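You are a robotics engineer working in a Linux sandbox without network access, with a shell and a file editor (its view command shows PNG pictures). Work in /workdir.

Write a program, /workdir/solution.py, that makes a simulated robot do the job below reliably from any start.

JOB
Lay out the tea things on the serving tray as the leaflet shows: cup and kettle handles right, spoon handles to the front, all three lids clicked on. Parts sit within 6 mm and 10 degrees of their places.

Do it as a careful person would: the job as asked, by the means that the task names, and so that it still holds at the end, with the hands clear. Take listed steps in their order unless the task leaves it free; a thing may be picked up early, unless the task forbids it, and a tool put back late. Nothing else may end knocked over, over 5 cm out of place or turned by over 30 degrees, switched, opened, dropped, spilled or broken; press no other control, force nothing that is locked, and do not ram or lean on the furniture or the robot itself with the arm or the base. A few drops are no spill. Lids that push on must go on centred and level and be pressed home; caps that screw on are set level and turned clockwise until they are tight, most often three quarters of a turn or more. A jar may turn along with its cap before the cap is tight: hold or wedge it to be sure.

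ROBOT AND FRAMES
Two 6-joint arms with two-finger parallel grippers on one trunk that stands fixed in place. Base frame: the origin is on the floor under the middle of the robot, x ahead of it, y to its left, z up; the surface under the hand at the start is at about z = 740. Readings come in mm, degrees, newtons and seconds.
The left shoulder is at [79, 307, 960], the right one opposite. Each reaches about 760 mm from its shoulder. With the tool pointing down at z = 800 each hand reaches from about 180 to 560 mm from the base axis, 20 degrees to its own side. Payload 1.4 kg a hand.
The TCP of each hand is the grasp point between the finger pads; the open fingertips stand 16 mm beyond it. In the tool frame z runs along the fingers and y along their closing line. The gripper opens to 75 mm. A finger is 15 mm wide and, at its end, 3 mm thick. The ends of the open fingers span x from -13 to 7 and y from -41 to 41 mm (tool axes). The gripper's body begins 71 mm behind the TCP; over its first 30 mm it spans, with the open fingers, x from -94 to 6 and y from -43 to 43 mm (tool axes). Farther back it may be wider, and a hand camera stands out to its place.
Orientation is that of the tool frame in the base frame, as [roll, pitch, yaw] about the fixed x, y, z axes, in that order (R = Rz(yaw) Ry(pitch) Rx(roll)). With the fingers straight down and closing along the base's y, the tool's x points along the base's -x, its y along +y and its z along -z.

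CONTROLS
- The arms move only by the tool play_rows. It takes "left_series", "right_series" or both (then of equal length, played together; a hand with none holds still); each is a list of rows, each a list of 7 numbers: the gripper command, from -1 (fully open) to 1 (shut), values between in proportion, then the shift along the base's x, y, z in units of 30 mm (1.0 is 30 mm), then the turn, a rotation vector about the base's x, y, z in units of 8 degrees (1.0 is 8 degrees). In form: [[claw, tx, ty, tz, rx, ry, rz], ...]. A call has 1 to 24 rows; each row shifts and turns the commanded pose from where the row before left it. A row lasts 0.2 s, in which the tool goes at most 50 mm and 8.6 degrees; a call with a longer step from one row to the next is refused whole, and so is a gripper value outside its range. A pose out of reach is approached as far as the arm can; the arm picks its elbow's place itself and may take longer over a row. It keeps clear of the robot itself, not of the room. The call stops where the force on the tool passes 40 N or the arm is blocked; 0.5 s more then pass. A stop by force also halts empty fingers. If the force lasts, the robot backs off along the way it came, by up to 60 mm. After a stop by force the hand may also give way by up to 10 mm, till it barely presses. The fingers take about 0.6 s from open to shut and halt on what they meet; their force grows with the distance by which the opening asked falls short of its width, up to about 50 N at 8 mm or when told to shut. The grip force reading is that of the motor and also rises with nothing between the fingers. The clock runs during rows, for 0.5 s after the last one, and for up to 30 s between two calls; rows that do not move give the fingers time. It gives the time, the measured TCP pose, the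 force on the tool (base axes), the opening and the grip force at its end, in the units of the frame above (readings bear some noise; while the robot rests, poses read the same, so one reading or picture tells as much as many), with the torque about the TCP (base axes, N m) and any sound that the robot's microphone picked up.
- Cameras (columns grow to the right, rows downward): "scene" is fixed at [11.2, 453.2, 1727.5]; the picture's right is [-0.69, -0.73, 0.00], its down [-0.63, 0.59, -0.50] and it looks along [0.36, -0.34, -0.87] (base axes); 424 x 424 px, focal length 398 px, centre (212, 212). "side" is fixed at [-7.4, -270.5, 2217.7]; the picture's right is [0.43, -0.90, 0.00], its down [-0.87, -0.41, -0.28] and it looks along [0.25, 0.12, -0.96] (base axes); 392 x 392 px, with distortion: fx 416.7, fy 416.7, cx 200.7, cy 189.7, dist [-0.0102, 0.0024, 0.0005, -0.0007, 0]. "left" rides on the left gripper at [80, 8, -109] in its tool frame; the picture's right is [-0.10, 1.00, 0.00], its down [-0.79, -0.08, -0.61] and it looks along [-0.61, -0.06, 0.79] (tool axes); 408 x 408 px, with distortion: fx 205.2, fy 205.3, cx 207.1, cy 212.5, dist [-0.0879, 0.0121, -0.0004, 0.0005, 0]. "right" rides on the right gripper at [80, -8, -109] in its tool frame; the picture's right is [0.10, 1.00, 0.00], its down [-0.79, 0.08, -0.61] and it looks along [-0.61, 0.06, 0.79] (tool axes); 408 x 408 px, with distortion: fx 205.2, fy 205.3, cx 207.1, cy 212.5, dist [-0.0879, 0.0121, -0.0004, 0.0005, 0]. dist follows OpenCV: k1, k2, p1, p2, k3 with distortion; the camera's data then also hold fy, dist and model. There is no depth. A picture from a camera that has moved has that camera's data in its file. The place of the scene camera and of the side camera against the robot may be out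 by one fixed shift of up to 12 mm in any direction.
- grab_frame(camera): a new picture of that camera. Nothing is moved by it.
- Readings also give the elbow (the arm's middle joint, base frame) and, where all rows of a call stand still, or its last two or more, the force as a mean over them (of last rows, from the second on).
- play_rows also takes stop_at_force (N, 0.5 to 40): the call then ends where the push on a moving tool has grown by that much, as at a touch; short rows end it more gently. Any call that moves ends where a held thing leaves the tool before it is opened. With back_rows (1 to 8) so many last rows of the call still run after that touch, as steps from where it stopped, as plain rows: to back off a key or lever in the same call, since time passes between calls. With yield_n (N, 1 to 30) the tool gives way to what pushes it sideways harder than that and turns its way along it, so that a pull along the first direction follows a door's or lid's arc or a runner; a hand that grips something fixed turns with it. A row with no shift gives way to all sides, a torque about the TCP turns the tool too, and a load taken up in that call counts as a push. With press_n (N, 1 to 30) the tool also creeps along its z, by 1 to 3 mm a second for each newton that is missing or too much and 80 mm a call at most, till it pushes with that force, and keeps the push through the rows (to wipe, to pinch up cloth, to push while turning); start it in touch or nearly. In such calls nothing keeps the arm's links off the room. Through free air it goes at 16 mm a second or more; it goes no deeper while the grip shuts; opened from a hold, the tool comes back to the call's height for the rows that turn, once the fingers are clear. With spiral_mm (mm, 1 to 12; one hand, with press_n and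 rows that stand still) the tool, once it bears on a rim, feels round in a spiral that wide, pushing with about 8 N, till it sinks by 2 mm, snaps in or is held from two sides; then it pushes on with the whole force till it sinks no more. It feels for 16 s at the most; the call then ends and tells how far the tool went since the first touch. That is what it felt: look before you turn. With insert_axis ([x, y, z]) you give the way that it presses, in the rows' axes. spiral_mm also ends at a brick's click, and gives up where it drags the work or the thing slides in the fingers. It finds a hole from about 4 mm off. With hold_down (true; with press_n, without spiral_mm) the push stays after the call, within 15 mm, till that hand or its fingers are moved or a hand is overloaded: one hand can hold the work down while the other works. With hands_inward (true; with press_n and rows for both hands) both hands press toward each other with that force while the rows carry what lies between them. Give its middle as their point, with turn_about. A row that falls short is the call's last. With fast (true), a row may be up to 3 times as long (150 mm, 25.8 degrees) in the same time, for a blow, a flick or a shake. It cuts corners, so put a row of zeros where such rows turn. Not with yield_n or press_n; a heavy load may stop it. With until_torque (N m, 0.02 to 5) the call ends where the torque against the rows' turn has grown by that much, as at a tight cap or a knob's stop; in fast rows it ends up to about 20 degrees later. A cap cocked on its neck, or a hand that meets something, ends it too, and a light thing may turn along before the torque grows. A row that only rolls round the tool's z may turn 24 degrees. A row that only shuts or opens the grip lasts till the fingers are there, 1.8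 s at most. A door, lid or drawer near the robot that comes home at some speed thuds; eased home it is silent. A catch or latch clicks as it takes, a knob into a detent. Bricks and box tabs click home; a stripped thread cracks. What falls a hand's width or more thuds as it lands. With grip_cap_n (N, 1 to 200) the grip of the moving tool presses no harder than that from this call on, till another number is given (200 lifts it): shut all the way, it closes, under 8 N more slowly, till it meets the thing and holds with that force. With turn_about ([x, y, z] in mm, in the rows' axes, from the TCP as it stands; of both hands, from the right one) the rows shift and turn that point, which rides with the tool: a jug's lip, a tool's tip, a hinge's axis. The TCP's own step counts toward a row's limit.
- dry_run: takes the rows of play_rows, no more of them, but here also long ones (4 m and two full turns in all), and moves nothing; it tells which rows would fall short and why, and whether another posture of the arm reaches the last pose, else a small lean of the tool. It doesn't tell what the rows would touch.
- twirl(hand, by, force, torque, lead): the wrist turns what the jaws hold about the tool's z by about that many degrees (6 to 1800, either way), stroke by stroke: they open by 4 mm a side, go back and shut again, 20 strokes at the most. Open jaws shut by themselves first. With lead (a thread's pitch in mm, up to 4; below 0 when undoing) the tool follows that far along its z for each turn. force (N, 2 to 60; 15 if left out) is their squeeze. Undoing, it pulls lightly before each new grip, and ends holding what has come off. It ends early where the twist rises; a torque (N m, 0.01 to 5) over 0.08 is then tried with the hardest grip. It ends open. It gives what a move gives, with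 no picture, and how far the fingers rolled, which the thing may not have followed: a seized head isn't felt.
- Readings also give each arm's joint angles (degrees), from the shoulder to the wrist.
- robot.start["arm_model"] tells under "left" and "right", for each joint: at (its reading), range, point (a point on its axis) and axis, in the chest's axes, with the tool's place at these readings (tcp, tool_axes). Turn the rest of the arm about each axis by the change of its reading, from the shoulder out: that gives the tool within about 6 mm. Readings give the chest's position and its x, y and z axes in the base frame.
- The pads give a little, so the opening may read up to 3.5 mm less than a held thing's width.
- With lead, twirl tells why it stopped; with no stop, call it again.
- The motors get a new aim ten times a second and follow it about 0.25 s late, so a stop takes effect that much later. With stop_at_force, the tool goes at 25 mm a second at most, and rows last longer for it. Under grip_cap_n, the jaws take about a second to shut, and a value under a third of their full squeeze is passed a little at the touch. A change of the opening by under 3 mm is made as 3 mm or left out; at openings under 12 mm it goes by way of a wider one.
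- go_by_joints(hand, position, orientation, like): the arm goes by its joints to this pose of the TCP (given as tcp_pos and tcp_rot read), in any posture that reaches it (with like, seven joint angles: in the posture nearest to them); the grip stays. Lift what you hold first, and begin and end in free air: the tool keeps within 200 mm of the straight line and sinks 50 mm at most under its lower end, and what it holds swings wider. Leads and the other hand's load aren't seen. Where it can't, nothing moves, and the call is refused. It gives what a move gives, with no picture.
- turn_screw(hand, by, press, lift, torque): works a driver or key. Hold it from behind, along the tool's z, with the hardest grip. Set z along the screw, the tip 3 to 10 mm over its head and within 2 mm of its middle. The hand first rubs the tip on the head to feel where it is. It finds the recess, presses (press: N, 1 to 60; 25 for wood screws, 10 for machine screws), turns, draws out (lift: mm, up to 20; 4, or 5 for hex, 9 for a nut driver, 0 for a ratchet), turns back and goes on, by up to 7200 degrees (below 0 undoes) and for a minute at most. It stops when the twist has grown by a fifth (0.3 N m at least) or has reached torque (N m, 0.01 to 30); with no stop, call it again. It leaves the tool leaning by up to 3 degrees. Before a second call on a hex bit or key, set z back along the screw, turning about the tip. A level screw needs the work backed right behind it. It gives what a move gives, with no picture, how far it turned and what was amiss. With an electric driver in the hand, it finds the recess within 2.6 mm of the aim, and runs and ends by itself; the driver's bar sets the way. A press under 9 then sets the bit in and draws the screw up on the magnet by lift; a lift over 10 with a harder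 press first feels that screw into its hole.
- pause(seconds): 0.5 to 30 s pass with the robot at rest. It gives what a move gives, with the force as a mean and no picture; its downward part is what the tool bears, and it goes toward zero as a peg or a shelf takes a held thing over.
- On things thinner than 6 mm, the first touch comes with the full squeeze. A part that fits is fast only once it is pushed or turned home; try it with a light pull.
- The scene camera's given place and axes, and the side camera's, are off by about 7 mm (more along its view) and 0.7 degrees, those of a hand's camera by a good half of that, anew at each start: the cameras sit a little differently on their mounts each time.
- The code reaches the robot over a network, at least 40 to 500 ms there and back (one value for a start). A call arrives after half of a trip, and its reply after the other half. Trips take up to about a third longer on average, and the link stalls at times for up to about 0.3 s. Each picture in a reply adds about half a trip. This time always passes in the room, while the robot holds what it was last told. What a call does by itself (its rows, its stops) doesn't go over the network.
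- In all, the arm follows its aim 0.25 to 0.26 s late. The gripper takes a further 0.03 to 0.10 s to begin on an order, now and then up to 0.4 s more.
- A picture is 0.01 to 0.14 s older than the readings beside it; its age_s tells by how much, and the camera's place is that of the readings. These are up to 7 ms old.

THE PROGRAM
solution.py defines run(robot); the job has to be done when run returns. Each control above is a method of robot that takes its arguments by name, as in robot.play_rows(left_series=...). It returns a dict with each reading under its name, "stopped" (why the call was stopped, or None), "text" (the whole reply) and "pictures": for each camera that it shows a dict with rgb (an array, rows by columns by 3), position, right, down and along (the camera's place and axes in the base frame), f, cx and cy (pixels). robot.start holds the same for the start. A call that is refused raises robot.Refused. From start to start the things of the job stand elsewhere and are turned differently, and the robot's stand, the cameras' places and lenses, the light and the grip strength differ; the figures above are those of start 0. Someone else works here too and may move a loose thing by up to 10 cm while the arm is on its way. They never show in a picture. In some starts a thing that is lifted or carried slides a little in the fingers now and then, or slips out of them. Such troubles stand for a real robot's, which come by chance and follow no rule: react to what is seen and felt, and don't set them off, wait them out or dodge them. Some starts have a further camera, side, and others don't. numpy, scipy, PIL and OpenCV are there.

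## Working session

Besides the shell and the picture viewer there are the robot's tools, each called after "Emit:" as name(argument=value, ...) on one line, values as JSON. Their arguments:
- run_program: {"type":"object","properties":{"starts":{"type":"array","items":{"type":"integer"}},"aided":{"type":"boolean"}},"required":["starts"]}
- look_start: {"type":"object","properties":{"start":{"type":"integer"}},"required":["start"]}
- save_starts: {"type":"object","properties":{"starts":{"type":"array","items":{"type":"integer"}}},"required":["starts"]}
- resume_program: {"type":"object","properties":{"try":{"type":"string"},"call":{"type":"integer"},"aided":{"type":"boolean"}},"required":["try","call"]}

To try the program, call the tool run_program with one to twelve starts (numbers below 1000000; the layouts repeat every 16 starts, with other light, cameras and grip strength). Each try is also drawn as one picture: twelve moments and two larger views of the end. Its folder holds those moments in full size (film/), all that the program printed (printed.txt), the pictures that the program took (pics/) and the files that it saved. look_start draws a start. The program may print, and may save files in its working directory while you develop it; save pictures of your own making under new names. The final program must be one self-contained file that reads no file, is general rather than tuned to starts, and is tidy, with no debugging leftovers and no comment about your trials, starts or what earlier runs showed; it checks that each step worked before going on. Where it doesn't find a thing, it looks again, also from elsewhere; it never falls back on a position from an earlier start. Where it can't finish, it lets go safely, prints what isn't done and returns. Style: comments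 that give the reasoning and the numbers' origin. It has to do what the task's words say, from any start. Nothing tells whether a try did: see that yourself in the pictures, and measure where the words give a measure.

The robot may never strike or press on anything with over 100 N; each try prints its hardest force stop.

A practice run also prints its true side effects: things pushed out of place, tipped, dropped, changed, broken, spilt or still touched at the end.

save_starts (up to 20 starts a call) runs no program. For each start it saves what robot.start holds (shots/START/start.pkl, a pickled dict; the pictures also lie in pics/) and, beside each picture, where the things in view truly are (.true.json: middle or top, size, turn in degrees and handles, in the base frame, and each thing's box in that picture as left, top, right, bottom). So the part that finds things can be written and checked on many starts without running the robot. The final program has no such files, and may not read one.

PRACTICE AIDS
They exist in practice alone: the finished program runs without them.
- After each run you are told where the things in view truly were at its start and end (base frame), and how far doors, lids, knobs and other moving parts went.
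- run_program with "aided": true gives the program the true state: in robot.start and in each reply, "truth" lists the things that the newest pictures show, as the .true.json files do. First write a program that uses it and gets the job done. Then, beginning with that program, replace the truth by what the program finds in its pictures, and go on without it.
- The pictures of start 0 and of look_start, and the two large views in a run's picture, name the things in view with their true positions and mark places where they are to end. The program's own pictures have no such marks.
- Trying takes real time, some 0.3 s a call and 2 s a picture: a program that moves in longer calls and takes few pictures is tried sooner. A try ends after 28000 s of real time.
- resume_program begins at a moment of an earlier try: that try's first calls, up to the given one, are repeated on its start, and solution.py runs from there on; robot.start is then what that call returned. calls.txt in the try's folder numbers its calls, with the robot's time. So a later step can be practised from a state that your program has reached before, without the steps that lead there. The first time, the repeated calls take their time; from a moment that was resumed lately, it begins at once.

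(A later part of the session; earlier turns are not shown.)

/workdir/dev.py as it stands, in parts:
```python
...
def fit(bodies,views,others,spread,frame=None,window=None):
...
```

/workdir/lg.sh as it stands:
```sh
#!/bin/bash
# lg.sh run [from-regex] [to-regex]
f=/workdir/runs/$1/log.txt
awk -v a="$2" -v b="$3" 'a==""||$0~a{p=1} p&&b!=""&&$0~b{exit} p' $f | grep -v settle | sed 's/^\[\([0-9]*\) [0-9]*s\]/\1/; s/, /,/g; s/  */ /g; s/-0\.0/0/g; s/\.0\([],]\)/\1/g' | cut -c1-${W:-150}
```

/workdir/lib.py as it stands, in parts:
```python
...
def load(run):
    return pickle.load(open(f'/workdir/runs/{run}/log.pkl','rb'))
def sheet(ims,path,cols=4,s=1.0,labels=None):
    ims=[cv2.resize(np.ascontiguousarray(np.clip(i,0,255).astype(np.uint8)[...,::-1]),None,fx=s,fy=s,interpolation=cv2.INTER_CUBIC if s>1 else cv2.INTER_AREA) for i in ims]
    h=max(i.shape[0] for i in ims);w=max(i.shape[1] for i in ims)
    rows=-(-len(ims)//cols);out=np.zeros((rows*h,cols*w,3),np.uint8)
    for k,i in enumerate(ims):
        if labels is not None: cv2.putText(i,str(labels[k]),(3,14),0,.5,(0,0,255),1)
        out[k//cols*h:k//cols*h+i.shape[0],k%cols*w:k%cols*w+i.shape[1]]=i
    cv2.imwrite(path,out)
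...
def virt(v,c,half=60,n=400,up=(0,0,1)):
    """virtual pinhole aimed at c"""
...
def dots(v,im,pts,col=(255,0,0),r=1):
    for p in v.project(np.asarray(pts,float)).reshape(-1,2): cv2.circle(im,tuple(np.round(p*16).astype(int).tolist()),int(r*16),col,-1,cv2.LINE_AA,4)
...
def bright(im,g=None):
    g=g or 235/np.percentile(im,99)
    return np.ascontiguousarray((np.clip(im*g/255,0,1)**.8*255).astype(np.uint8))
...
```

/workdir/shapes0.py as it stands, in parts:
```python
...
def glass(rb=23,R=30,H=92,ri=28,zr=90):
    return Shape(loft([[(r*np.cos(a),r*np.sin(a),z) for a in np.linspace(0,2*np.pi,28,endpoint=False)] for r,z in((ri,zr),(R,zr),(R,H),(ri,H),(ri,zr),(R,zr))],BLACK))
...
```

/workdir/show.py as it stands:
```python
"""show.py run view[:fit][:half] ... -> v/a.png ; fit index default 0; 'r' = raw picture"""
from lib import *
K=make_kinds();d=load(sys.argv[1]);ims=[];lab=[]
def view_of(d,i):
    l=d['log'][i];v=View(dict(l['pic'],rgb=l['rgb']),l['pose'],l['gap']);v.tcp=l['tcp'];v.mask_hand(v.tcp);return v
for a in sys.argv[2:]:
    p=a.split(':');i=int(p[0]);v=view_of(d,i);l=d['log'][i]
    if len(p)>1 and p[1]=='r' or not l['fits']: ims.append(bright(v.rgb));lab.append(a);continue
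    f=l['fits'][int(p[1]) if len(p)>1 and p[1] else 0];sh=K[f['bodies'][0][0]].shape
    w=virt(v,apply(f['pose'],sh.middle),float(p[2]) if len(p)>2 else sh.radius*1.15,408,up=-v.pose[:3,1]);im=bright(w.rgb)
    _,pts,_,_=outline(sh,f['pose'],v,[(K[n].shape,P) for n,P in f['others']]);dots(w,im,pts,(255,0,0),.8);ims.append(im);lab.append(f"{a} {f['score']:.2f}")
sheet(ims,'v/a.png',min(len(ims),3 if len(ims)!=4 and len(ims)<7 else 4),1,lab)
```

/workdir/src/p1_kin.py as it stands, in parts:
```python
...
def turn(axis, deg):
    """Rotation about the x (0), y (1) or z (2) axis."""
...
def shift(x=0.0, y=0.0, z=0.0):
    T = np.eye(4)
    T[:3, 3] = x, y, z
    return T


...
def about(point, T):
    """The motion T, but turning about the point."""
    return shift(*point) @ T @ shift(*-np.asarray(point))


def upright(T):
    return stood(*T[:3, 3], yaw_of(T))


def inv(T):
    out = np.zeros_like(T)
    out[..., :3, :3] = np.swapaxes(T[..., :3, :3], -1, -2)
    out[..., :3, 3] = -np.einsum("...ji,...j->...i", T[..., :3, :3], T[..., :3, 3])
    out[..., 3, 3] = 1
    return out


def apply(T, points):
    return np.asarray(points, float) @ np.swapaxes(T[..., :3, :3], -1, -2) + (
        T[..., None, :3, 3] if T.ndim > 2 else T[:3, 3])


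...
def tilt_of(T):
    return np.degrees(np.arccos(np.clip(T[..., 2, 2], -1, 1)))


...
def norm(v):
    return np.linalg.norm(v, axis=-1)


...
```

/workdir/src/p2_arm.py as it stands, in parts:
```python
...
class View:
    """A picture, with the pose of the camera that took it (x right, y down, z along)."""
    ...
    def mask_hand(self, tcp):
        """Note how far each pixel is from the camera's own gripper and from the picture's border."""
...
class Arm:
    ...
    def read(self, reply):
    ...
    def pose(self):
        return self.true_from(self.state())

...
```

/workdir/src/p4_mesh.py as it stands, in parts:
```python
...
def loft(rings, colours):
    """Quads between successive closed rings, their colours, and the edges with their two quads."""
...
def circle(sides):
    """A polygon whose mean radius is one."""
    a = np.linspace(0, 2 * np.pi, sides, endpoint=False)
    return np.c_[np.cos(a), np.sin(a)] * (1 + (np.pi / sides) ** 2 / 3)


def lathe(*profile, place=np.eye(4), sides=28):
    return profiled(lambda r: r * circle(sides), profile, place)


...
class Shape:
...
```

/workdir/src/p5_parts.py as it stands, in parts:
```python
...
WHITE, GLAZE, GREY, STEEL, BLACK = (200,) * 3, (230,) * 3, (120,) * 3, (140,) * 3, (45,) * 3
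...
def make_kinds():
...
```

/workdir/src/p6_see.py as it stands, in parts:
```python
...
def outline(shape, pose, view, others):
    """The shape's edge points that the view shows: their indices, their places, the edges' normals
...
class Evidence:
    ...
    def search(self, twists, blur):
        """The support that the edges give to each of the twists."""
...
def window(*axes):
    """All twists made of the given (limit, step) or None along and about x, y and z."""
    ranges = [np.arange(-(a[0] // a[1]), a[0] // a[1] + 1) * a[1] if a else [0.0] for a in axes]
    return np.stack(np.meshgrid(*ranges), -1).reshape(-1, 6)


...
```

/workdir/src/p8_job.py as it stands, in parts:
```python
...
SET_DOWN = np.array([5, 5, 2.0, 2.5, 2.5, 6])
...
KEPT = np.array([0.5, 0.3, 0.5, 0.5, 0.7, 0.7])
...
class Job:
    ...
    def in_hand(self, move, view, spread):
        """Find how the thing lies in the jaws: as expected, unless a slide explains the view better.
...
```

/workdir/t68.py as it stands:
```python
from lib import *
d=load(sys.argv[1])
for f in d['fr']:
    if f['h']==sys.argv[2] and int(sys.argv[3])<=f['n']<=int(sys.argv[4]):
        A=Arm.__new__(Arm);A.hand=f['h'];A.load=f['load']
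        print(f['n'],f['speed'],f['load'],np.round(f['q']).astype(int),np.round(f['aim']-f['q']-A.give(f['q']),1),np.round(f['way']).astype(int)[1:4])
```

```bash
cd /workdir && ./sm.sh 038_start{96..107} | cut -c1-420; python3 ev.py 038_start{96..107} | head -12
```

```text
== 038_start96
. . . . . . tpack*2 napkins*2 [C:stand] slid*2 . . Rsaucer*2 . . sweet*2 Lspoon*2 Rspoon*2 . glass*3 [C:coasterx2] . . review [C:napkins]
== 038_start97
. . . . . . . napkins*3 [C:standx2] . . . Rsaucer*3 Lsaucer*2 . . Lspoon*2 Rspoon*2 . . Lcup*2 [C:left saucer] . .
== 038_start98
. . . . . . . . slid*2 [nosnapx4] tlid [nosnap,pokedTrue] klid*2 [nosnapx2,pokedFalse] Rsaucer*3 Lsaucer*2 . . Lspoon*2 Rspoon*2 . . . . .
== 038_start99
. . . . . spack*2 tpack*4 [R:it isnt there,LF] . . . . Rsaucer*3 . . . . Rspoon*2 . . . . .
== 038_start100
. . . . . . . . slid [nosnap] tlid*2 . Rsaucer*2 . . sweet*2 Lspoon*2 Rspoon*2 . . . . .
== 038_start101
stand*2 . . kettle*2 . spack*2 . . . . . Rsaucer*2 . . . Lspoon*2 Rspoon*2 . . . . review [C:left spoon,C:right cup]
== 038_start102
. . . . . . . . slid*5 [nosnapx5,pokedTrue] tlid*2 [R:it isnt there,LF,nosnap] . . . . . Lspoon*2 Rspoon*3 . . . . .
== 038_start103
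. . sugar*2 . . . . . . . . . . . . Lspoon*2 Rspoon*2 . . . Rcup*2 [C:right saucer] .
== 038_start104
stand*2 . . . . . . . slid*2 tlid*3 [R:it isnt there,LF] . Rsaucer*2 Lsaucer*2 . . . Rspoon*3 . . . . .
== 038_start105
. . . . . . . . slid*2 [nosnapx2,pokedTrue] tlid*2 . Rsaucer*2 Lsaucer*2 . . Lspoon*2 Rspoon*3 [R:the fingers have come ,LF] . glass BAD(4mm,-0.0,t13) . . review [C:glass]
== 038_start106
. . . . . spack*2 . napkins*4 [C:standx3] slid*2 tlid*2 . Rsaucer*3 . . . . Rspoon*3 [!the force on the too,R:stopped in row 2 (left,LF] . . . . .
== 038_start107
stand*3 [R:it isnt there,LF] . . . . . . . . . klid*2 [nosnapx2,pokedFalse] . Lsaucer*2 . . Lspoon*2 Rspoon*2 . glass*2 [C:coaster] Lcup*2 [C:left saucer] . .
038_start96 15: 
038_start97 15: stand 2.7 yaw 6, kettle 4.4, left cup 4.8/2.4
038_start98 15: 
038_start99 15: napkins 5.2/3.6, left cup 5.0/4.2
038_start100 15: 
038_start101 15: tea pack 3.7/4.5, right cup 2.4/4.3
038_start102 15: kettle 4.7
038_start103 15: tea pack 4.7/1.4, napkins 4.1/2.2
038_start104 15: stand 4.6, kettle 4.7, napkins 4.6/0.0, right spoon 4.2
038_start105 15: tea pack 3.1/4.0, glass 3.7/3.2 tilt 13
038_start106 15: 
038_start107 15: tea pack 4.8/2.2, napkins 5.3/2.2, left saucer 4.4
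```

```bash
cd /workdir && W=130 ./lg.sh 038_start105 'GLASS cpu' 'LEFT CUP' | tail -22; W=130 ./lg.sh 038_start105 'CHECK glass' | head -9; grep -h "TEXT\|resync" runs/038_*/log.txt | sed 's/^\[[0-9]* [0-9]*s\] *//' | cut -c1-110 | sed 's/[0-9.-]\+/#/g' | sort | uniq -c | sort -rn | head -20
```

```text
788 GLASS cpu 69
788 take glass at [269,554,744] left tilt -0 at [266,554,830] open 75 skew False
791 fit v[178] glass d=[0.4,0,0.3,0,0,-0.2] s=0.90 n=112
799 reached,left [0.3,-1.8,-0.2,-0.3,0.1,-0.4] F [-1,1,1]
801 grip 0 gap 58.3 F 18 moved [0,-0.4,-0.1]
803 in_hand v179 d=[0.7,0,0.3,0,-0.2,-0.5] s=0.85/0.85 gap 58.3 lean 0
803 put FINAL [276,-80,753] tilt 0 at [279,-78,838] level 1
806 in_hand v180 d=[-2.7,-1.3,-0.9,-2.8,5.9,0] s=0.22/0.36 gap 58.3 lean 7
806 put FINAL [276,-80,753] tilt -6 at [280,-77,840] level 1
808 in_hand v181 d=[0,0,-0.1,0.1,-0.2,0] s=0.26/0.28 gap 58.3 lean 1
808 fit v[181] tray d=[-0.6,-1.2,0.1,0,0,-0.1] s=0.52 n=550
808 fit v[181] coaster d=[-0.4,0.3,0,0,0,0.1] s=0.30 n=100
812 reached,left [-1.3,0.7,-4,0.2,0,0] F [1,-2,4]
813 high 2.3
814 grip 69 gap 69.4 F 0 moved [0.6,0.4,-4.3]
818 fit v[182] tray d=[0.1,-0.4,0.9,0,0,0] s=0.51 n=597
818 fit v[183] tray d=[-0.4,-0.4,-0.4,0,0,-0.1] s=0.47 n=540
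818 fit v[182,183] glass d=[-1,0,0.6,0.9,2.7,1.1] s=0.33 n=223
818 stands [0.5,-0.2,0.7,2.5,1.3,1]
818 = glass TRUE [-1,3.7] yaw 0 z [7,116] tilt 13
878 CHECK glass
884 fit v[199] tray d=[-0.1,0.9,-0.2,0,0,0.1] s=0.38 n=559
884 fit v[199] tray d=[-0.1,0.9,-0.3,0,0,0.1] s=0.38 n=559
884 fit v[200] tray d=[-0.7,-0.2,0.9,0,0,0.2] s=0.47 n=550
884 fit v[199,200] glass d=[-3.6,1.4,-2.1,1.6,3,-1.1] s=0.29 n=212
884 checked glass
884 fit v[196,195] cup d=[0.2,0.4,-0.2,0.6,-0.9,0.5] s=0.58 n=312
884 fit v[195,197] cup d=[-0.9,0.5,-1.2,-0.2,0.2,0.5] s=0.45 n=304
884 = review
     12 TEXT taken
     12 TEXT t: #
     12 TEXT right joints allow a turn about the tool's z of: [#, #]
     12 TEXT left joints allow a turn about the tool's z of: [#, #]
     12 TEXT heard: snap
     12 TEXT chest position: [#, #, #]
     12 TEXT chest axes: [[#, #, #], [#, #, #], [#, #, #]]
     11 TEXT every row is in reach
      1 TEXT stops so far: #, the hardest at # N
      1 TEXT stopped in row # (left hand): the force on the tool passed its limit at # N (the readings are from after
```

```bash
cd /workdir && python3 - <<'E'
import sys
sys.argv=['','038_start105']
exec(open('show.py').read().split("for a in sys.argv")[0])
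ims=[];lab=[]
for i in (179,180,181,182,183,199,200,178):
    v=view_of(d,i);l=d['log'][i];f=[f for f in l['fits'] if f['bodies'][0][0]=='glass'][0];sh=K['glass'].shape
    w=virt(v,apply(f['pose'],(0,0,55)),70,380,up=-v.pose[:3,1]);im=bright(w.rgb)
    _,pts,_,_=outline(sh,f['pose'],v,[(K[n].shape,P) for n,P in f['others']]);dots(w,im,pts,(255,0,0),.8);ims.append(im);lab.append(f"{i} {f['score']:.2f}")
sheet(ims,'v/a.png',4,1,lab)
E
```

```text
(no output)
```

View /workdir/v/a.png

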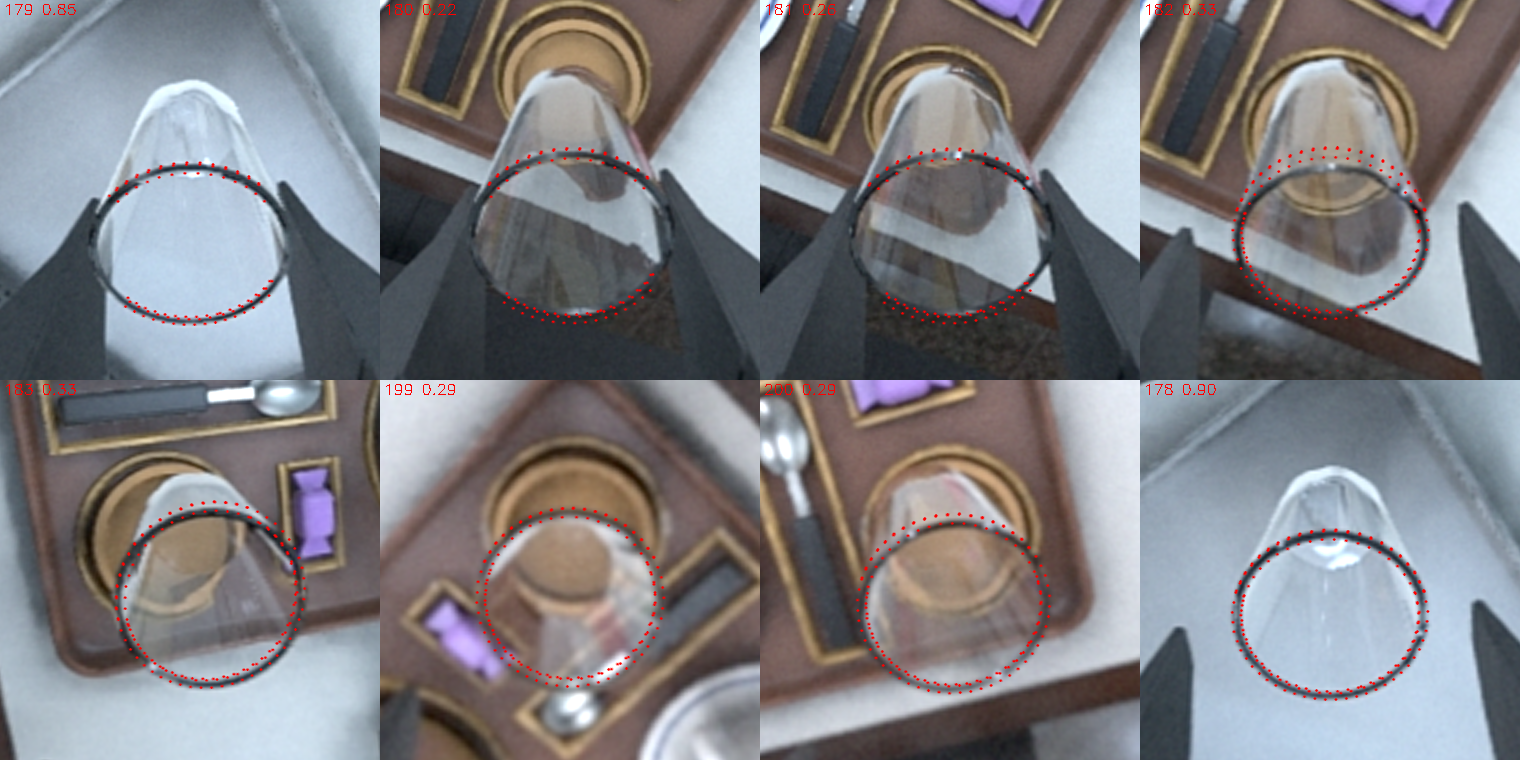

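```bash
cd /workdir && sed -n 1,132p src/p4_mesh.py | grep -v '^$' | head -110
```

```text
# ----------------------------------------------------------------------------------------------
# Shapes: coloured quads, lofted between rings of points
# ----------------------------------------------------------------------------------------------
def loft(rings, colours):
    """Quads between successive closed rings, their colours, and the edges with their two quads."""
    rings = np.asarray(rings, float)
    after = np.roll(rings, -1, 1)
    quads = np.stack([rings[:-1], after[:-1], after[1:], rings[1:]], 2)
    index = np.arange(quads[..., 0, 0].size).reshape(quads.shape[:2])
    ends = np.r_[np.stack([rings[1:-1], after[1:-1]], 2), np.stack([rings[:-1], rings[1:]], 2)]
    sides = np.r_[np.stack([index[:-1], index[1:]], 2), np.stack([np.roll(index, 1, 1), index], 2)]
    colours = np.broadcast_to(np.asarray(colours, float), (len(index), 3))
    return (quads.reshape(-1, 4, 3), np.repeat(colours, index.shape[1], 0), ends.reshape(-1, 2, 3),
            sides.reshape(-1, 2))
def profiled(ring, profile, place):
    """Loft ring(size) along a profile of (size, z) corners, from the foot out, up and in.
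    A colour in the profile holds from there on."""
    corners, colours = [], []
    for item in profile:
        if len(item) == 3:
            colour = item
        else:
            corners.append(np.c_[ring(item[0]), np.full(len(ring(0)), item[1])])
            colours.append(colour)
    caps = [np.broadcast_to(c.mean(0), c.shape) for c in (corners[0], corners[-1])]
    return loft(apply(place, [caps[0], *corners, caps[1]]), colours + [colour])
def circle(sides):
    """A polygon whose mean radius is one."""
    a = np.linspace(0, 2 * np.pi, sides, endpoint=False)
    return np.c_[np.cos(a), np.sin(a)] * (1 + (np.pi / sides) ** 2 / 3)
def lathe(*profile, place=np.eye(4), sides=28):
    return profiled(lambda r: r * circle(sides), profile, place)
def slab(half_x, half_y, corner, *profile, place=np.eye(4)):
    """A rounded rectangle, lofted along a profile of (outset, z)."""
    arc = np.radians((0, 30, 60, 90) if corner else (45,))
    signs = np.repeat([(1, 1), (-1, 1), (-1, -1), (1, -1)], len(arc), 0)
    a = np.concatenate([arc + k * np.pi / 2 for k in range(4)])
    out = np.c_[np.cos(a), np.sin(a)] if corner else signs
    return profiled(lambda d: signs * (half_x - corner, half_y - corner) + out * (corner + d),
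                    profile, place)
def box(colour, x, y, z):
    return slab((x[1] - x[0]) / 2, (y[1] - y[0]) / 2, 0, colour, (0, z[0]), (0, z[1]),
                place=shift(np.mean(x), np.mean(y)))
def tube(colour, radius, *path):
    """A round bar along (x, z) corners in the plane y = 0."""
    path = np.insert(np.asarray(path, float), 1, 0, 1)
    side = np.cross((0, 1, 0), unit(np.gradient(path, axis=0)))
    a = np.linspace(0, 2 * np.pi, 10, endpoint=False)[:, None]
    rings = path[:, None] + radius * (np.cos(a) * side[:, None] + np.sin(a) * (0, 1, 0))
    return loft([rings[0] * 0 + path[0], *rings, rings[0] * 0 + path[-1]], colour)
class Shape:
    def __init__(self, *pieces, step=3.5):
        quads, colours, ends, sides = zip(*pieces)
        firsts = np.cumsum([0] + [len(q) for q in quads])
        sides = np.concatenate([s + first for s, first in zip(sides, firsts)])
        self.quads, ends = np.concatenate(quads), np.concatenate(ends)
        q = self.quads
        self.normals = unit(np.cross(q[:, 2] - q[:, 0], q[:, 3] - q[:, 1]))
        # The room is lit from above: in the pictures an upright face is about 0.7 times as bright.
        self.colours = np.concatenate(colours) * (0.7 + 0.3 * self.normals[:, 2:])
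        self.low, self.high = q.min((0, 1)), q.max((0, 1))
        self.middle, self.radius = (self.low + self.high) / 2, norm(self.high - self.low) / 2
        # Points along the edges; those at a crease or a change of colour show from any side.
        along = np.r_[0, np.cumsum(norm(ends[:, 1] - ends[:, 0]))]
        at = np.interp(np.arange(step / 2, along[-1], step), along, np.arange(len(along)))
        self.edge, self.share = at.astype(int), at[:, None] % 1
        start, end = ends[self.edge, 0], ends[self.edge, 1]
        self.ends = ends
        self.points, self.tangents = start + self.share * (end - start), unit(end - start)
        self.sides = sides[self.edge]
        one, two = self.sides.T
        plain = np.concatenate(colours)
        self.marked = ((self.normals[one] * self.normals[two]).sum(1) < 0.6) | (
            norm(plain[one] - plain[two]) > 10)
    def surface(self, step):
        """Points all over the surface, about step apart."""
        points = []
        for a, b, c, d in self.quads:
            u = np.linspace(0, 1, int(max(norm(b - a), norm(c - d)) / step) + 2)[:, None, None]
            v = np.linspace(0, 1, int(max(norm(d - a), norm(c - b)) / step) + 2)[:, None]
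            points.append(((a + u * (b - a)) * (1 - v) + (d + u * (c - d)) * v).reshape(-1, 3))
        points = np.concatenate(points)
        return points[np.unique(np.round(points / step), axis=0, return_index=True)[1]]
def cast(eye, rays, bodies):
    """Distance to, and colour of, what the unit rays from eye meet first among (shape, pose)s."""
    depth, colour = np.full(len(rays), np.inf), np.zeros((len(rays), 3))
    for shape, pose in bodies:
        back = inv(pose)
        local, at = rays @ back[:3, :3].T, apply(back, eye)
        middle = shape.middle - at
        near = np.flatnonzero(middle @ middle - np.maximum(local @ middle, 0) ** 2
                              < shape.radius ** 2)
        if not len(near):
            continue
        height = ((shape.quads[:, 0] - at) * shape.normals).sum(1)
        front = np.flatnonzero(height < 0)
        if not len(front):
            continue
        corners, local = shape.quads[front] - at, local[near].astype(np.float32)
        walls = np.cross(np.roll(corners, -1, 1), corners).astype(np.float32)
        inside = local @ walls[:, 0].T >= -1e-3
        for k in (1, 2, 3):
            inside &= local @ walls[:, k].T >= -1e-3
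        ray, quad = np.nonzero(inside)
        quad = front[quad]
        far = height[quad] / np.minimum((local[ray] * shape.normals[quad]).sum(1), -1e-6)
        order = np.argsort(-far)
        order = order[far[order] < depth[near[ray[order]]]]
        depth[near[ray[order]]], colour[near[ray[order]]] = far[order], shape.colours[quad[order]]
    return depth, colour
```

```bash
cd /workdir && cat > t69.py <<'E'
# collect glass cases: standing (final, with truth) and in hand
from lib import *
import glob
K=make_kinds();C=[]
def view_of(d,i):
    l=d['log'][i];v=View(dict(l['pic'],rgb=l['rgb']),l['pose'],l['gap']);v.tcp=l['tcp'];v.mask_hand(v.tcp);return v
for r in sorted(glob.glob('runs/03[458]_*')):
    d=pickle.load(open(r+'/log.pkl','rb'))
    for i,l in enumerate(d['log']):
        for f in l['fits']:
            if f['bodies'][0][0]=='glass':
                tr=[t for t in l['truth'] or [] if 'glass' in t['name']]
                C.append(dict(r=r[5:],i=i,l={k:l[k] for k in('pic','rgb','pose','gap','tcp')},f=f,tr=tr[0] if tr else None))
pickle.dump(C,open('v/glass.pkl','wb'));print(len(C))
E
python3 t69.py; cat > t70.py <<'E'
from lib import *
C=pickle.load(open('v/glass.pkl','rb'))
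def V(c):
    l=c['l'];v=View(dict(l['pic'],rgb=l['rgb']),l['pose'],l['gap']);v.tcp=l['tcp'];v.mask_hand(v.tcp);return v
good=[c for c in C if c['f']['score']>.5 and 'held' not in c['f'] and c['f']['pose'][1,3]<200 and c['tr'] and not c['tr'].get('tilt')]
print(len(good));ims=[]
for c in good[::max(len(good)//8,1)][:8]:
    v=V(c);P=upright(c['f']['pose']);P[:3,3]=apply(c['f']['pose'],(0,0,92))-(0,0,92)
    w=virt(v,apply(P,(0,0,45)),60,380,up=(0,0,1));im=bright(w.rgb)
    for r,z,col in((30,92,(255,0,0)),(22,0,(0,255,0)),(25,30,(0,0,255))): dots(w,im,apply(P,np.c_[circle(20)*r,np.full(20,z)]),col,1)
    ims.append(im)
sheet(ims,'v/a.png',4,1)
E
python3 t70.py
```

```text
257
29
```

View /workdir/v/a.png

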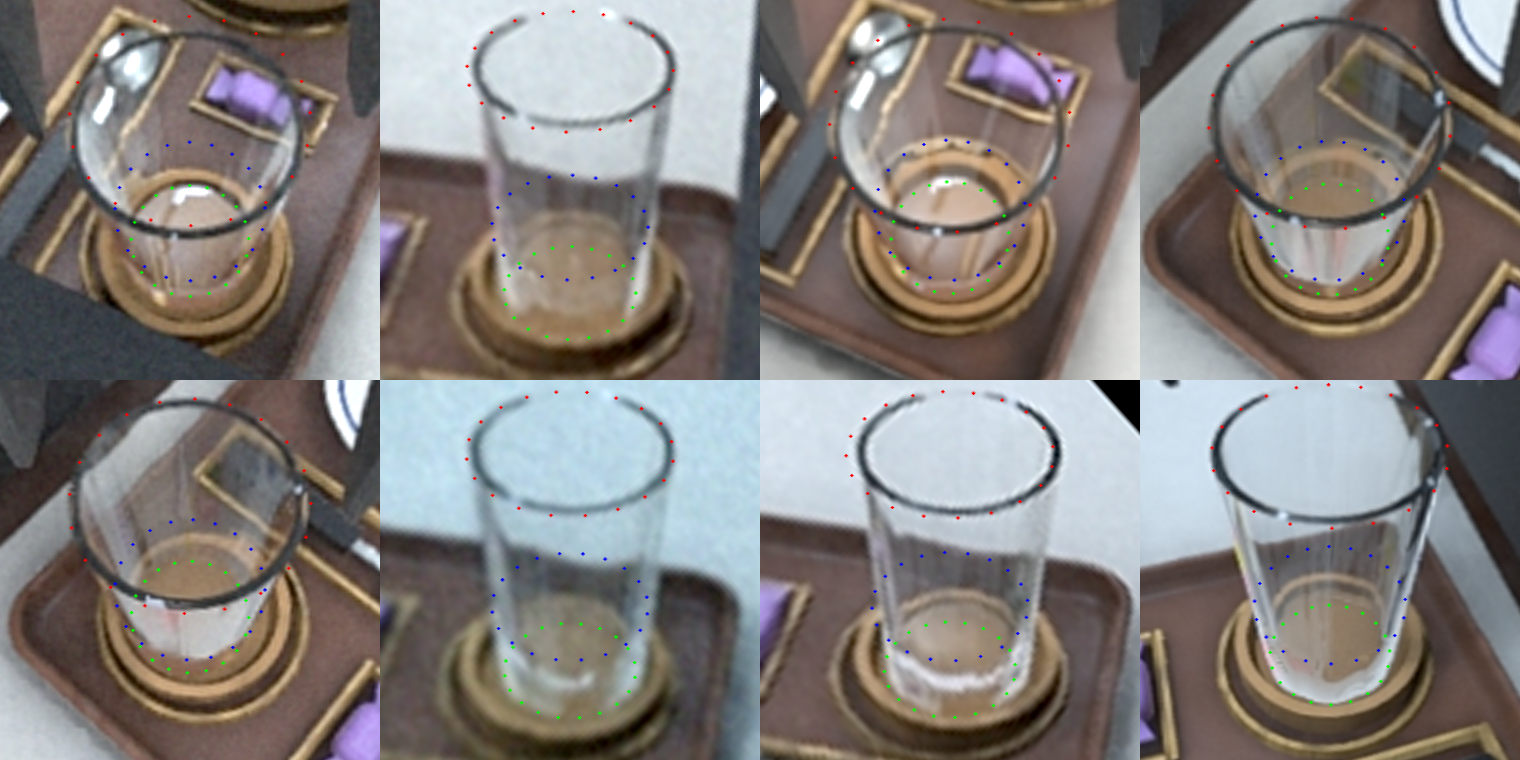

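```bash
cd /workdir && cat > t71.py <<'E'
from lib import *
C=pickle.load(open('v/glass.pkl','rb'));K=make_kinds()
def V(c):
    l=c['l'];v=View(dict(l['pic'],rgb=l['rgb']),l['pose'],l['gap']);v.tcp=l['tcp'];v.mask_hand(v.tcp);return v
rim=loft([np.c_[circle(28) * r, np.full(28, z)] for r, z in ((27.4, 91), (30, 91), (30, 92), (27.4, 92), (27.4, 91), (30, 91))], BLACK)
def body(col,r0,r1,r2): return Shape(lathe(col,(r0,0),(r1,30),(r2,90)),rim)
M={'rim':Shape(rim),'b1':body((235,)*3,22.5,25.2,29),'b2':body((190,)*3,22.5,25.2,29),'b3':body((235,)*3,24,26,29.5)}
class J:
    def others(s,*a): return s.o
class Mv: pass
for name in sys.argv[1:]:
    sh=M[name];out=[];bad=[]
    for c in C:
        f=c['f']
        if 'held' not in f: continue
        v=V(c);j=J();j.o=[(K[n].shape,P) for n,P in f['others']];m=Mv();m.kind=Mv();m.kind.shape=sh;m.kind.entry=0;m.thing=Mv();m.held=f['held']
        Job.in_hand(j,m,v,f['spread']);a=v.tcp@f['held'];b=v.tcp@m.held
        s=fit([(sh,b)],[v],j.o,KEPT/9)[1]
        e=norm(a[:2,3]-b[:2,3]);out.append((e,s,norm(f['pose'][:2,3]-a[:2,3])))
        if e>3 or out[-1][2]>3: bad.append(f"{c['r']}:{c['i']} {e:.0f}/{out[-1][2]:.0f} s{s:.2f}")
    out=np.array(out);print(name,'in hand',len(out),np.round(np.percentile(out[:,0],[50,90]),1),'score',np.round(np.percentile(out[:,1],[5,50]),2),bad)
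E
export OMP_NUM_THREADS=1; python3 t71.py rim b1 & python3 t71.py b2 b3; wait
```

```text
rim in hand 78 [0.3 1.1] score [0.33 0.43] ['035_start14:153 4/4 s0.59', '038_start105:180 12/12 s0.36']
b1 in hand 78 [0.9 2.8] score [0.37 0.48] ['034_start6:157 4/2 s0.51', '034_start7:285 5/0 s0.50', '035_start12:225 3/1 s0.67', '035_start14:153 2/4 s0.42', '038_start103:143 3/0 s0.44', '038_start105:180 5/12 s0.51', '038_start105:181 13/0 s0.49', '038_start107:160 10/0 s0.45']
b2 in hand 78 [0.8 2.3] score [0.35 0.47] ['034_start6:157 3/2 s0.43', '034_start7:285 5/0 s0.47', '035_start14:153 1/4 s0.55', '038_start103:143 4/0 s0.40', '038_start105:180 6/12 s0.48', '038_start105:181 14/0 s0.43']
b3 in hand 78 [0.7 3.2] score [0.36 0.5 ] ['034_start5:179 4/2 s0.42', '034_start6:157 4/2 s0.50', '034_start7:285 7/0 s0.52', '034_start9:164 5/0 s0.55', '034_start9:172 5/0 s0.51', '035_start14:153 1/4 s0.44', '035_start14:161 3/1 s0.53', '038_start103:143 5/0 s0.48', '038_start105:180 0/12 s0.43', '038_start105:181 10/0 s0.48', '038_start107:160 13/0 s0.46']
```

```bash
cd /workdir && cat > t72.py <<'E'
from lib import *
import glob,collections
K=make_kinds()
def view_of(l):
    v=View(dict(l['pic'],rgb=l['rgb']),l['pose'],l['gap']);v.tcp=l['tcp'];v.mask_hand(v.tcp)
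    t=[f for f in l['fits'] if f['bodies'][0][0]=='tray']
    if t and t[0]['score']>.2: dr=t[0]['pose']@inv(t[0]['bodies'][0][1]);v.pose=inv(dr)@v.pose
    return v
S=collections.defaultdict(list)
for r in sys.argv[1:]:
    d=load(r);G=collections.defaultdict(list)
    for i,l in enumerate(d['log']):
        for f in l['fits']:
            if np.array_equal(f['spread'],SET_DOWN): G[f['pose'].tobytes()].append((i,f))
    for g in G.values():
        if len(g)!=2 or g[1][0]!=g[0][0]+1: continue
        f=g[0][1];k=K[f['bodies'][0][0]];P=f['bodies'][0][1];vs=[view_of(d['log'][i]) for i,_ in g];o=[(K[n].shape,T) for n,T in f['others']]
        W=window((12,1.5),(12,1.5),(3,3),None,None,(12,4) if k.period else None)
        p0,s0,_=fit([(k.shape,P)],vs,o,SET_DOWN,window=W);S[k.name].append(s0)
        if s0>.55: continue
        W=window((12,2),(12,2),(3,3),None,None,(8,4) if k.period else None)
        p1,s1,_=max((fit([(k.shape,P@shift(z=3)@about(k.shape.middle,turn(2,a)@turn(1,10)@turn(2,-a)))],vs,o,SET_DOWN,window=W) for a in range(0,360,60)),key=lambda e:e[1])
        if s1>s0+.03: print(r,g[0][0],k.name,f'{s0:.2f} tilt {tilt_of(p0):.0f} -> {s1:.2f} tilt {tilt_of(p1):.0f} moved {norm(p1[:3,3]-p0[:3,3]):.1f}',flush=True)
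print({k:np.round(np.percentile(v,[0,10,50]),2).tolist() for k,v in S.items()})
E
export OMP_NUM_THREADS=1; time (python3 t72.py 038_start{96..101} & python3 t72.py 038_start{102..107}; wait)
```

```text
038_start96 83 stand 0.29 tilt 1 -> 0.32 tilt 11 moved 7.0
038_start102 84 sugar lid 0.38 tilt 4 -> 0.70 tilt 11 moved 6.8
038_start96 146 spoon 0.38 tilt 0 -> 0.41 tilt 7 moved 1.8
038_start96 175 coaster 0.44 tilt 4 -> 0.48 tilt 10 moved 3.9
038_start98 102 kettle lid 0.46 tilt 3 -> 0.55 tilt 9 moved 2.2
038_start105 182 glass 0.33 tilt 3 -> 0.44 tilt 12 moved 14.7
038_start105 195 glass 0.38 tilt 7 -> 0.47 tilt 13 moved 10.1
038_start105 199 glass 0.29 tilt 6 -> 0.36 tilt 14 moved 13.1
038_start106 47 tea tub 0.52 tilt 0 -> 0.55 tilt 4 moved 2.4
038_start100 134 spoon 0.32 tilt 0 -> 0.36 tilt 10 moved 1.2
038_start100 145 spoon 0.46 tilt 1 -> 0.50 tilt 10 moved 2.9
038_start100 164 spoon 0.44 tilt 1 -> 0.48 tilt 10 moved 3.1
038_start107 101 kettle lid 0.43 tilt 2 -> 0.56 tilt 9 moved 4.6
{'stand': [0.34, 0.36, 0.39], 'tea tub': [0.49, 0.51, 0.56], 'sugar tub': [0.46, 0.47, 0.53], 'kettle': [0.36, 0.38, 0.42], 'sugar pack': [0.67, 0.68, 0.7], 'tea pack': [0.58, 0.59, 0.64], 'napkin pack': [0.72, 0.74, 0.77], 'sugar lid': [0.38, 0.69, 0.73], 'tea lid': [0.68, 0.69, 0.73], 'kettle lid': [0.43, 0.44, 0.58], 'saucer': [0.58, 0.59, 0.65], 'coaster': [0.45, 0.57, 0.6], 'sweet': [0.56, 0.58, 0.62], 'spoon': [0.35, 0.37, 0.43], 'glass': [0.29, 0.33, 0.41], 'cup': [0.43, 0.5, 0.55]}
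{'stand': [0.29, 0.34, 0.4], 'tea tub': [0.53, 0.53, 0.56], 'sugar tub': [0.45, 0.46, 0.51], 'kettle': [0.39, 0.39, 0.41], 'sugar pack': [0.65, 0.66, 0.67], 'tea pack': [0.49, 0.55, 0.62], 'napkin pack': [0.74, 0.74, 0.77], 'sugar lid': [0.7, 0.71, 0.73], 'tea lid': [0.7, 0.7, 0.73], 'kettle lid': [0.45, 0.46, 0.52], 'saucer': [0.47, 0.59, 0.67], 'coaster': [0.44, 0.52, 0.59], 'sweet': [0.55, 0.57, 0.61], 'spoon': [0.32, 0.37, 0.44], 'glass': [0.3, 0.37, 0.44], 'cup': [0.43, 0.48, 0.55]}
real	0m21.568s
user	0m41.104s
sys	0m0.514s
```

```bash
cd /workdir && for s in 106 97 96; do W=100 ./lg.sh 038_start$s 'NAPKINS cpu' 'SUGAR LID' | grep "put F\|high\|stands\|= nap" | cut -d' ' -f2- | tr '\n' '|'; echo; done; grep -h "= stand" runs/038_start{106,97,96}/log.txt | cut -c1-90;  for s in 102 98; do W=100 ./lg.sh 038_start$s 'SUGAR LID cpu' 'TEA LID' | grep "take\|put F\|high\|stands\|press\|poked" | cut -d' ' -f2- | sed 's/put FINAL \[[^]]*\]/put/' | tr '\n' '|'; echo; done
```

```text
put FINAL [383,160,754] tilt -1 at [383,163,822] level 1|high -1.3|stands [3.5,0.7,0.4,-0.1,-0.3,-0.3]|put FINAL [382,160,754] tilt -6 at [383,166,826] level 1|high -0.2|stands [4.1,-2.8,0.5,-1.6,0.3,-0.8]|put FINAL [380,159,754] tilt -3 at [382,162,821] level 1|high 3.6|stands [-9,-0.3,1,-1.2,0.6,0.9]|put FINAL [380,160,754] tilt -3 at [381,161,822] level 1|high 0.5|stands [0.1,0.4,0.5,-0.8,1.7,0.7]|= napkins TRUE [0.2,-0.1] yaw -3.0 z [14,80] tilt 0|
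put FINAL [411,189,754] tilt -0 at [411,193,821] level 1|put FINAL [411,189,754] tilt -8 at [411,193,830] level 1|high 2.0|stands [-6,0.6,1.7,0.6,2.1,-0.4]|put FINAL [409,188,754] tilt 3 at [412,191,822] level 1|high -1.3|stands [2.5,-1.1,-0.3,1.8,0.8,0]|put FINAL [410,187,754] tilt -3 at [414,191,821] level 1|high -1.1|stands [0.1,0.4,0.3,2.4,0.5,-0.6]|= napkins TRUE [0.9,0] yaw 4.0 z [14,80] tilt 0|
put FINAL [410,202,754] tilt -1 at [410,205,821] level 1|high -1.3|stands [-2.2,0.5,0.3,0.4,0.2,0.6]|put FINAL [409,203,754] tilt -1 at [410,208,822] level 1|high -0.7|stands [0.2,1.2,0.1,0.6,0.9,0.4]|= napkins TRUE [-1,4.3] yaw 2.0 z [14,80] tilt 0|
[113 241s]  = stand TRUE [2.4, 1.7] yaw -1.0 z [6.0, 62.0] tilt 0
[113 258s]  = stand TRUE [1.9, 0.1] yaw 2.0 z [6.0, 62.0] tilt 0
[111 251s]  = stand TRUE [0.1, 3.3] yaw 2.0 z [6.0, 62.0] tilt 0
take sugar lid at [520,-532,740] right tilt 52 at [486,-532,756] open 75 skew False|put tilt 52 at [442,45,796] level 1|high 6.9|press False in 3 moved [3.4,-0.7,-0.3]|put tilt 52 at [442,45,797] level 1|high 5.6|press False in 3 moved [2.3,-1.3,0.4]|put tilt 52 at [442,46,797] level 1|high 6.7|press False in 3 moved [1.3,1.3,-0.3]|put tilt 52 at [442,46,797] level 1|high 5.9|press False in 3 moved [0.2,1.9,-0.3]|stands [10.7,-6.3,-0.4,-1.7,4.2,-0.9]|take sugar lid at [482,57,780] right tilt 48 at [494,60,797] open 75 skew True|high 0.8|take sugar lid at [618,-381,740] right tilt 52 at [611,-376,756] open 75 skew False|high -2.0|take sugar lid at [616,-382,740] right tilt 52 at [609,-378,756] open 75 skew False|high -3.3|take sugar lid at [616,-384,740] right tilt 52 at [609,-380,756] open 75 skew False|put tilt 52 at [468,47,796] level 0|high 6.0|press False in 3 moved [-1.2,-0.4,-5.3]|stands [0.3,-1.1,1.3,-0.9,0.8,-0.3]|press True in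 2 moved [0.6,-0.5,-1.2]|poked True|
take sugar lid at [530,-536,741] right tilt 46 at [498,-532,758] open 75 skew False|put tilt 46 at [428,43,797] level 1|high 6.9|press False in 3 moved [1.3,1.4,-0.5]|put tilt 46 at [427,43,798] level 1|high 5.1|press False in 3 moved [1.1,0.2,-0.9]|put tilt 47 at [427,43,799] level 1|high 4.7|press False in 3 moved [0.4,1.1,-1.3]|put tilt 48 at [427,44,799] level 1|high 5.0|press False in 3 moved [2.2,1,0]|stands [0.4,-10.5,1.8,4.8,0.1,-0.1]|take sugar lid at [470,43,783] left tilt 10 at [487,42,801] open 75 skew False|put tilt 15 at [473,41,802] level 1|high 4.1|press True in 3 moved [-0.3,2.1,-9.1]|stands [-1.4,-0.8,-2.2,-0.4,-1,-0.2]|
```

```bash
cd /workdir && W=120 ./lg.sh 038_start106 'RIGHT SPOON cpu' 'REVIEW' | grep -B9 -A3 "!! None" | grep -v "fit v"; W=120 ./lg.sh 038_start105 'RIGHT SPOON cpu' 'REVIEW' | grep -B4 "blocked"
```

```text
724 RIGHT SPOON cpu 74
724 take spoon at [588,-50,740] left tilt 52 at [589,-54,758] open 30 skew False
733 TEXT stops so far: 1,the hardest at 40 N
733 TEXT stopped in row 2 (left hand): the force on the tool passed its limit at 40 N (the readings are from after the s
733 !! None the force on the tool passed its limit at 40 N (the readings
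733 blocked: stopped in row 2 (left hand): the force on the tool passed its limit at 40 N (the readings
733 RECOVER stopped in row 2 (left hand): the force on the tool passed i gap 29.6
735 LOOK FOR spoon
709 RIGHT SPOON cpu 63
709 take spoon at [637,21,740] left tilt 52 at [635,16,758] open 50 skew True
712 fit v[161] spoon d=[3.3,3.9,-0.3,0,0,-2.8] s=0.44 n=72
718 reached,left [3.3,-0.2,3.9,-0.1,-0.7,0.3] F [-5,1,4]
722 blocked: the fingers have come down on something
```

```bash
cd /workdir && python3 - <<'E'
import re,glob,collections,numpy as np
R=collections.defaultdict(list);Q=collections.defaultdict(list)
for f in glob.glob('runs/03[458]_*/log.txt'):
    T=open(f).read()
    for seg in re.split(r'\n(?=\[\d+ \d+s\] [A-Z ]+ cpu)',T):
        name=re.match(r'\[\d+ \d+s\] ([A-Z ]+) cpu',seg)
        if not name: continue
        for tk in seg.split('  take ')[1:]:
            m=re.search(r'put FINAL \[(.*?)\] tilt (-?\d+) at \[(.*?)\]',tk)
            if not m: continue
            t=int(m[2]);b=0 if t<-10 else 1 if t<20 else 2 if t<33 else 3 if t<42 else 4
            st=re.search(r'stands \[(.*?)\]',tk)
            if 'LID' in name[1]:
                p=re.findall(r'press (True|False)',tk)
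                if p: R[name[1][0]=='K',b].append((p[0]=='True','True' in p))
            elif st and 'SAUCER' not in name[1]: Q[b].append(np.linalg.norm(eval(st[1])[:2]))
for k in sorted(R): print('kettle' if k[0] else 'tub',['<-10','-10..20','20..33','33..42','>42'][k[1]],len(R[k]),np.round(np.mean(R[k],0),2))
for k in sorted(Q): print(k,len(Q[k]),np.round(np.percentile(Q[k],[50,90]),1))
E
```

```text
tub <-10 1 [1. 1.]
tub -10..20 25 [0.76 0.88]
tub 20..33 10 [0.7 0.9]
tub 33..42 17 [0.76 1.  ]
tub >42 10 [0.2 0.6]
kettle -10..20 2 [1. 1.]
kettle 20..33 21 [0.86 0.9 ]
kettle 33..42 7 [1. 1.]
0 9 [1.5 2.7]
1 229 [1.7 3.4]
2 103 [1.8 3.1]
3 30 [2.  3.5]
4 58 [2.1 3.2]
```

```bash
cd /workdir && awk -F'[][ ]' '$2+0>=724 && $2+0<=733' runs/038_start106/log.txt | cut -c1-140 | head -5; python3 t68.py 038_start106 left 724 735; python3 show.py 038_start106 $(python3 -c "
from lib import *
d=load('038_start106');print([i for i,l in enumerate(d['log']) if 724<l['n']<733][0])"):r
```

```text
[724 1282s]    fit v[162] tray d=[-0.9, 1.1, 0.6, 0.2, 0.0, 0.1] s=0.68 n=338
[724 1282s]    fit v[163] tray d=[-1.8, 0.3, 0.3, 0.1, 0.0, 0.1] s=0.62 n=602
[724 1282s]    fit v[162, 163] spoon d=[2.1, 1.3, 1.3, 0.6, 0.3, 0.0] s=0.36 n=123
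[724 1282s]    stands [-0.0, -0.6, 1.7, 0.6, 0.6, 0.2]
[724 1282s]  = left spoon TRUE [-0.1, 0.8] yaw -1.0 z [6.0, 17.0] tilt 0
727 75 0.1 [-26  74 -53 -60  41  41] [ 0.   1.2  0.8 -1.1  0.6  0.5] [ 1  1 -1]
729 20 0.1 [-25  80 -59 -58  44  44] [ 0.1  1.6 -1.4  0.9  0.6  0.8] [ 1 -1  1]
730 7 0.1 [-26  81 -60 -58  43  44] [-0.2  1.   0.6 -0.8 -0.9  0.2] [ 1 -1 -1]
735 14 0.0 [-25  76 -62 -51  43  45] [-0.2  0.3 -0.5  0.9 -0.7  0.1] [-1 -1  1]
```

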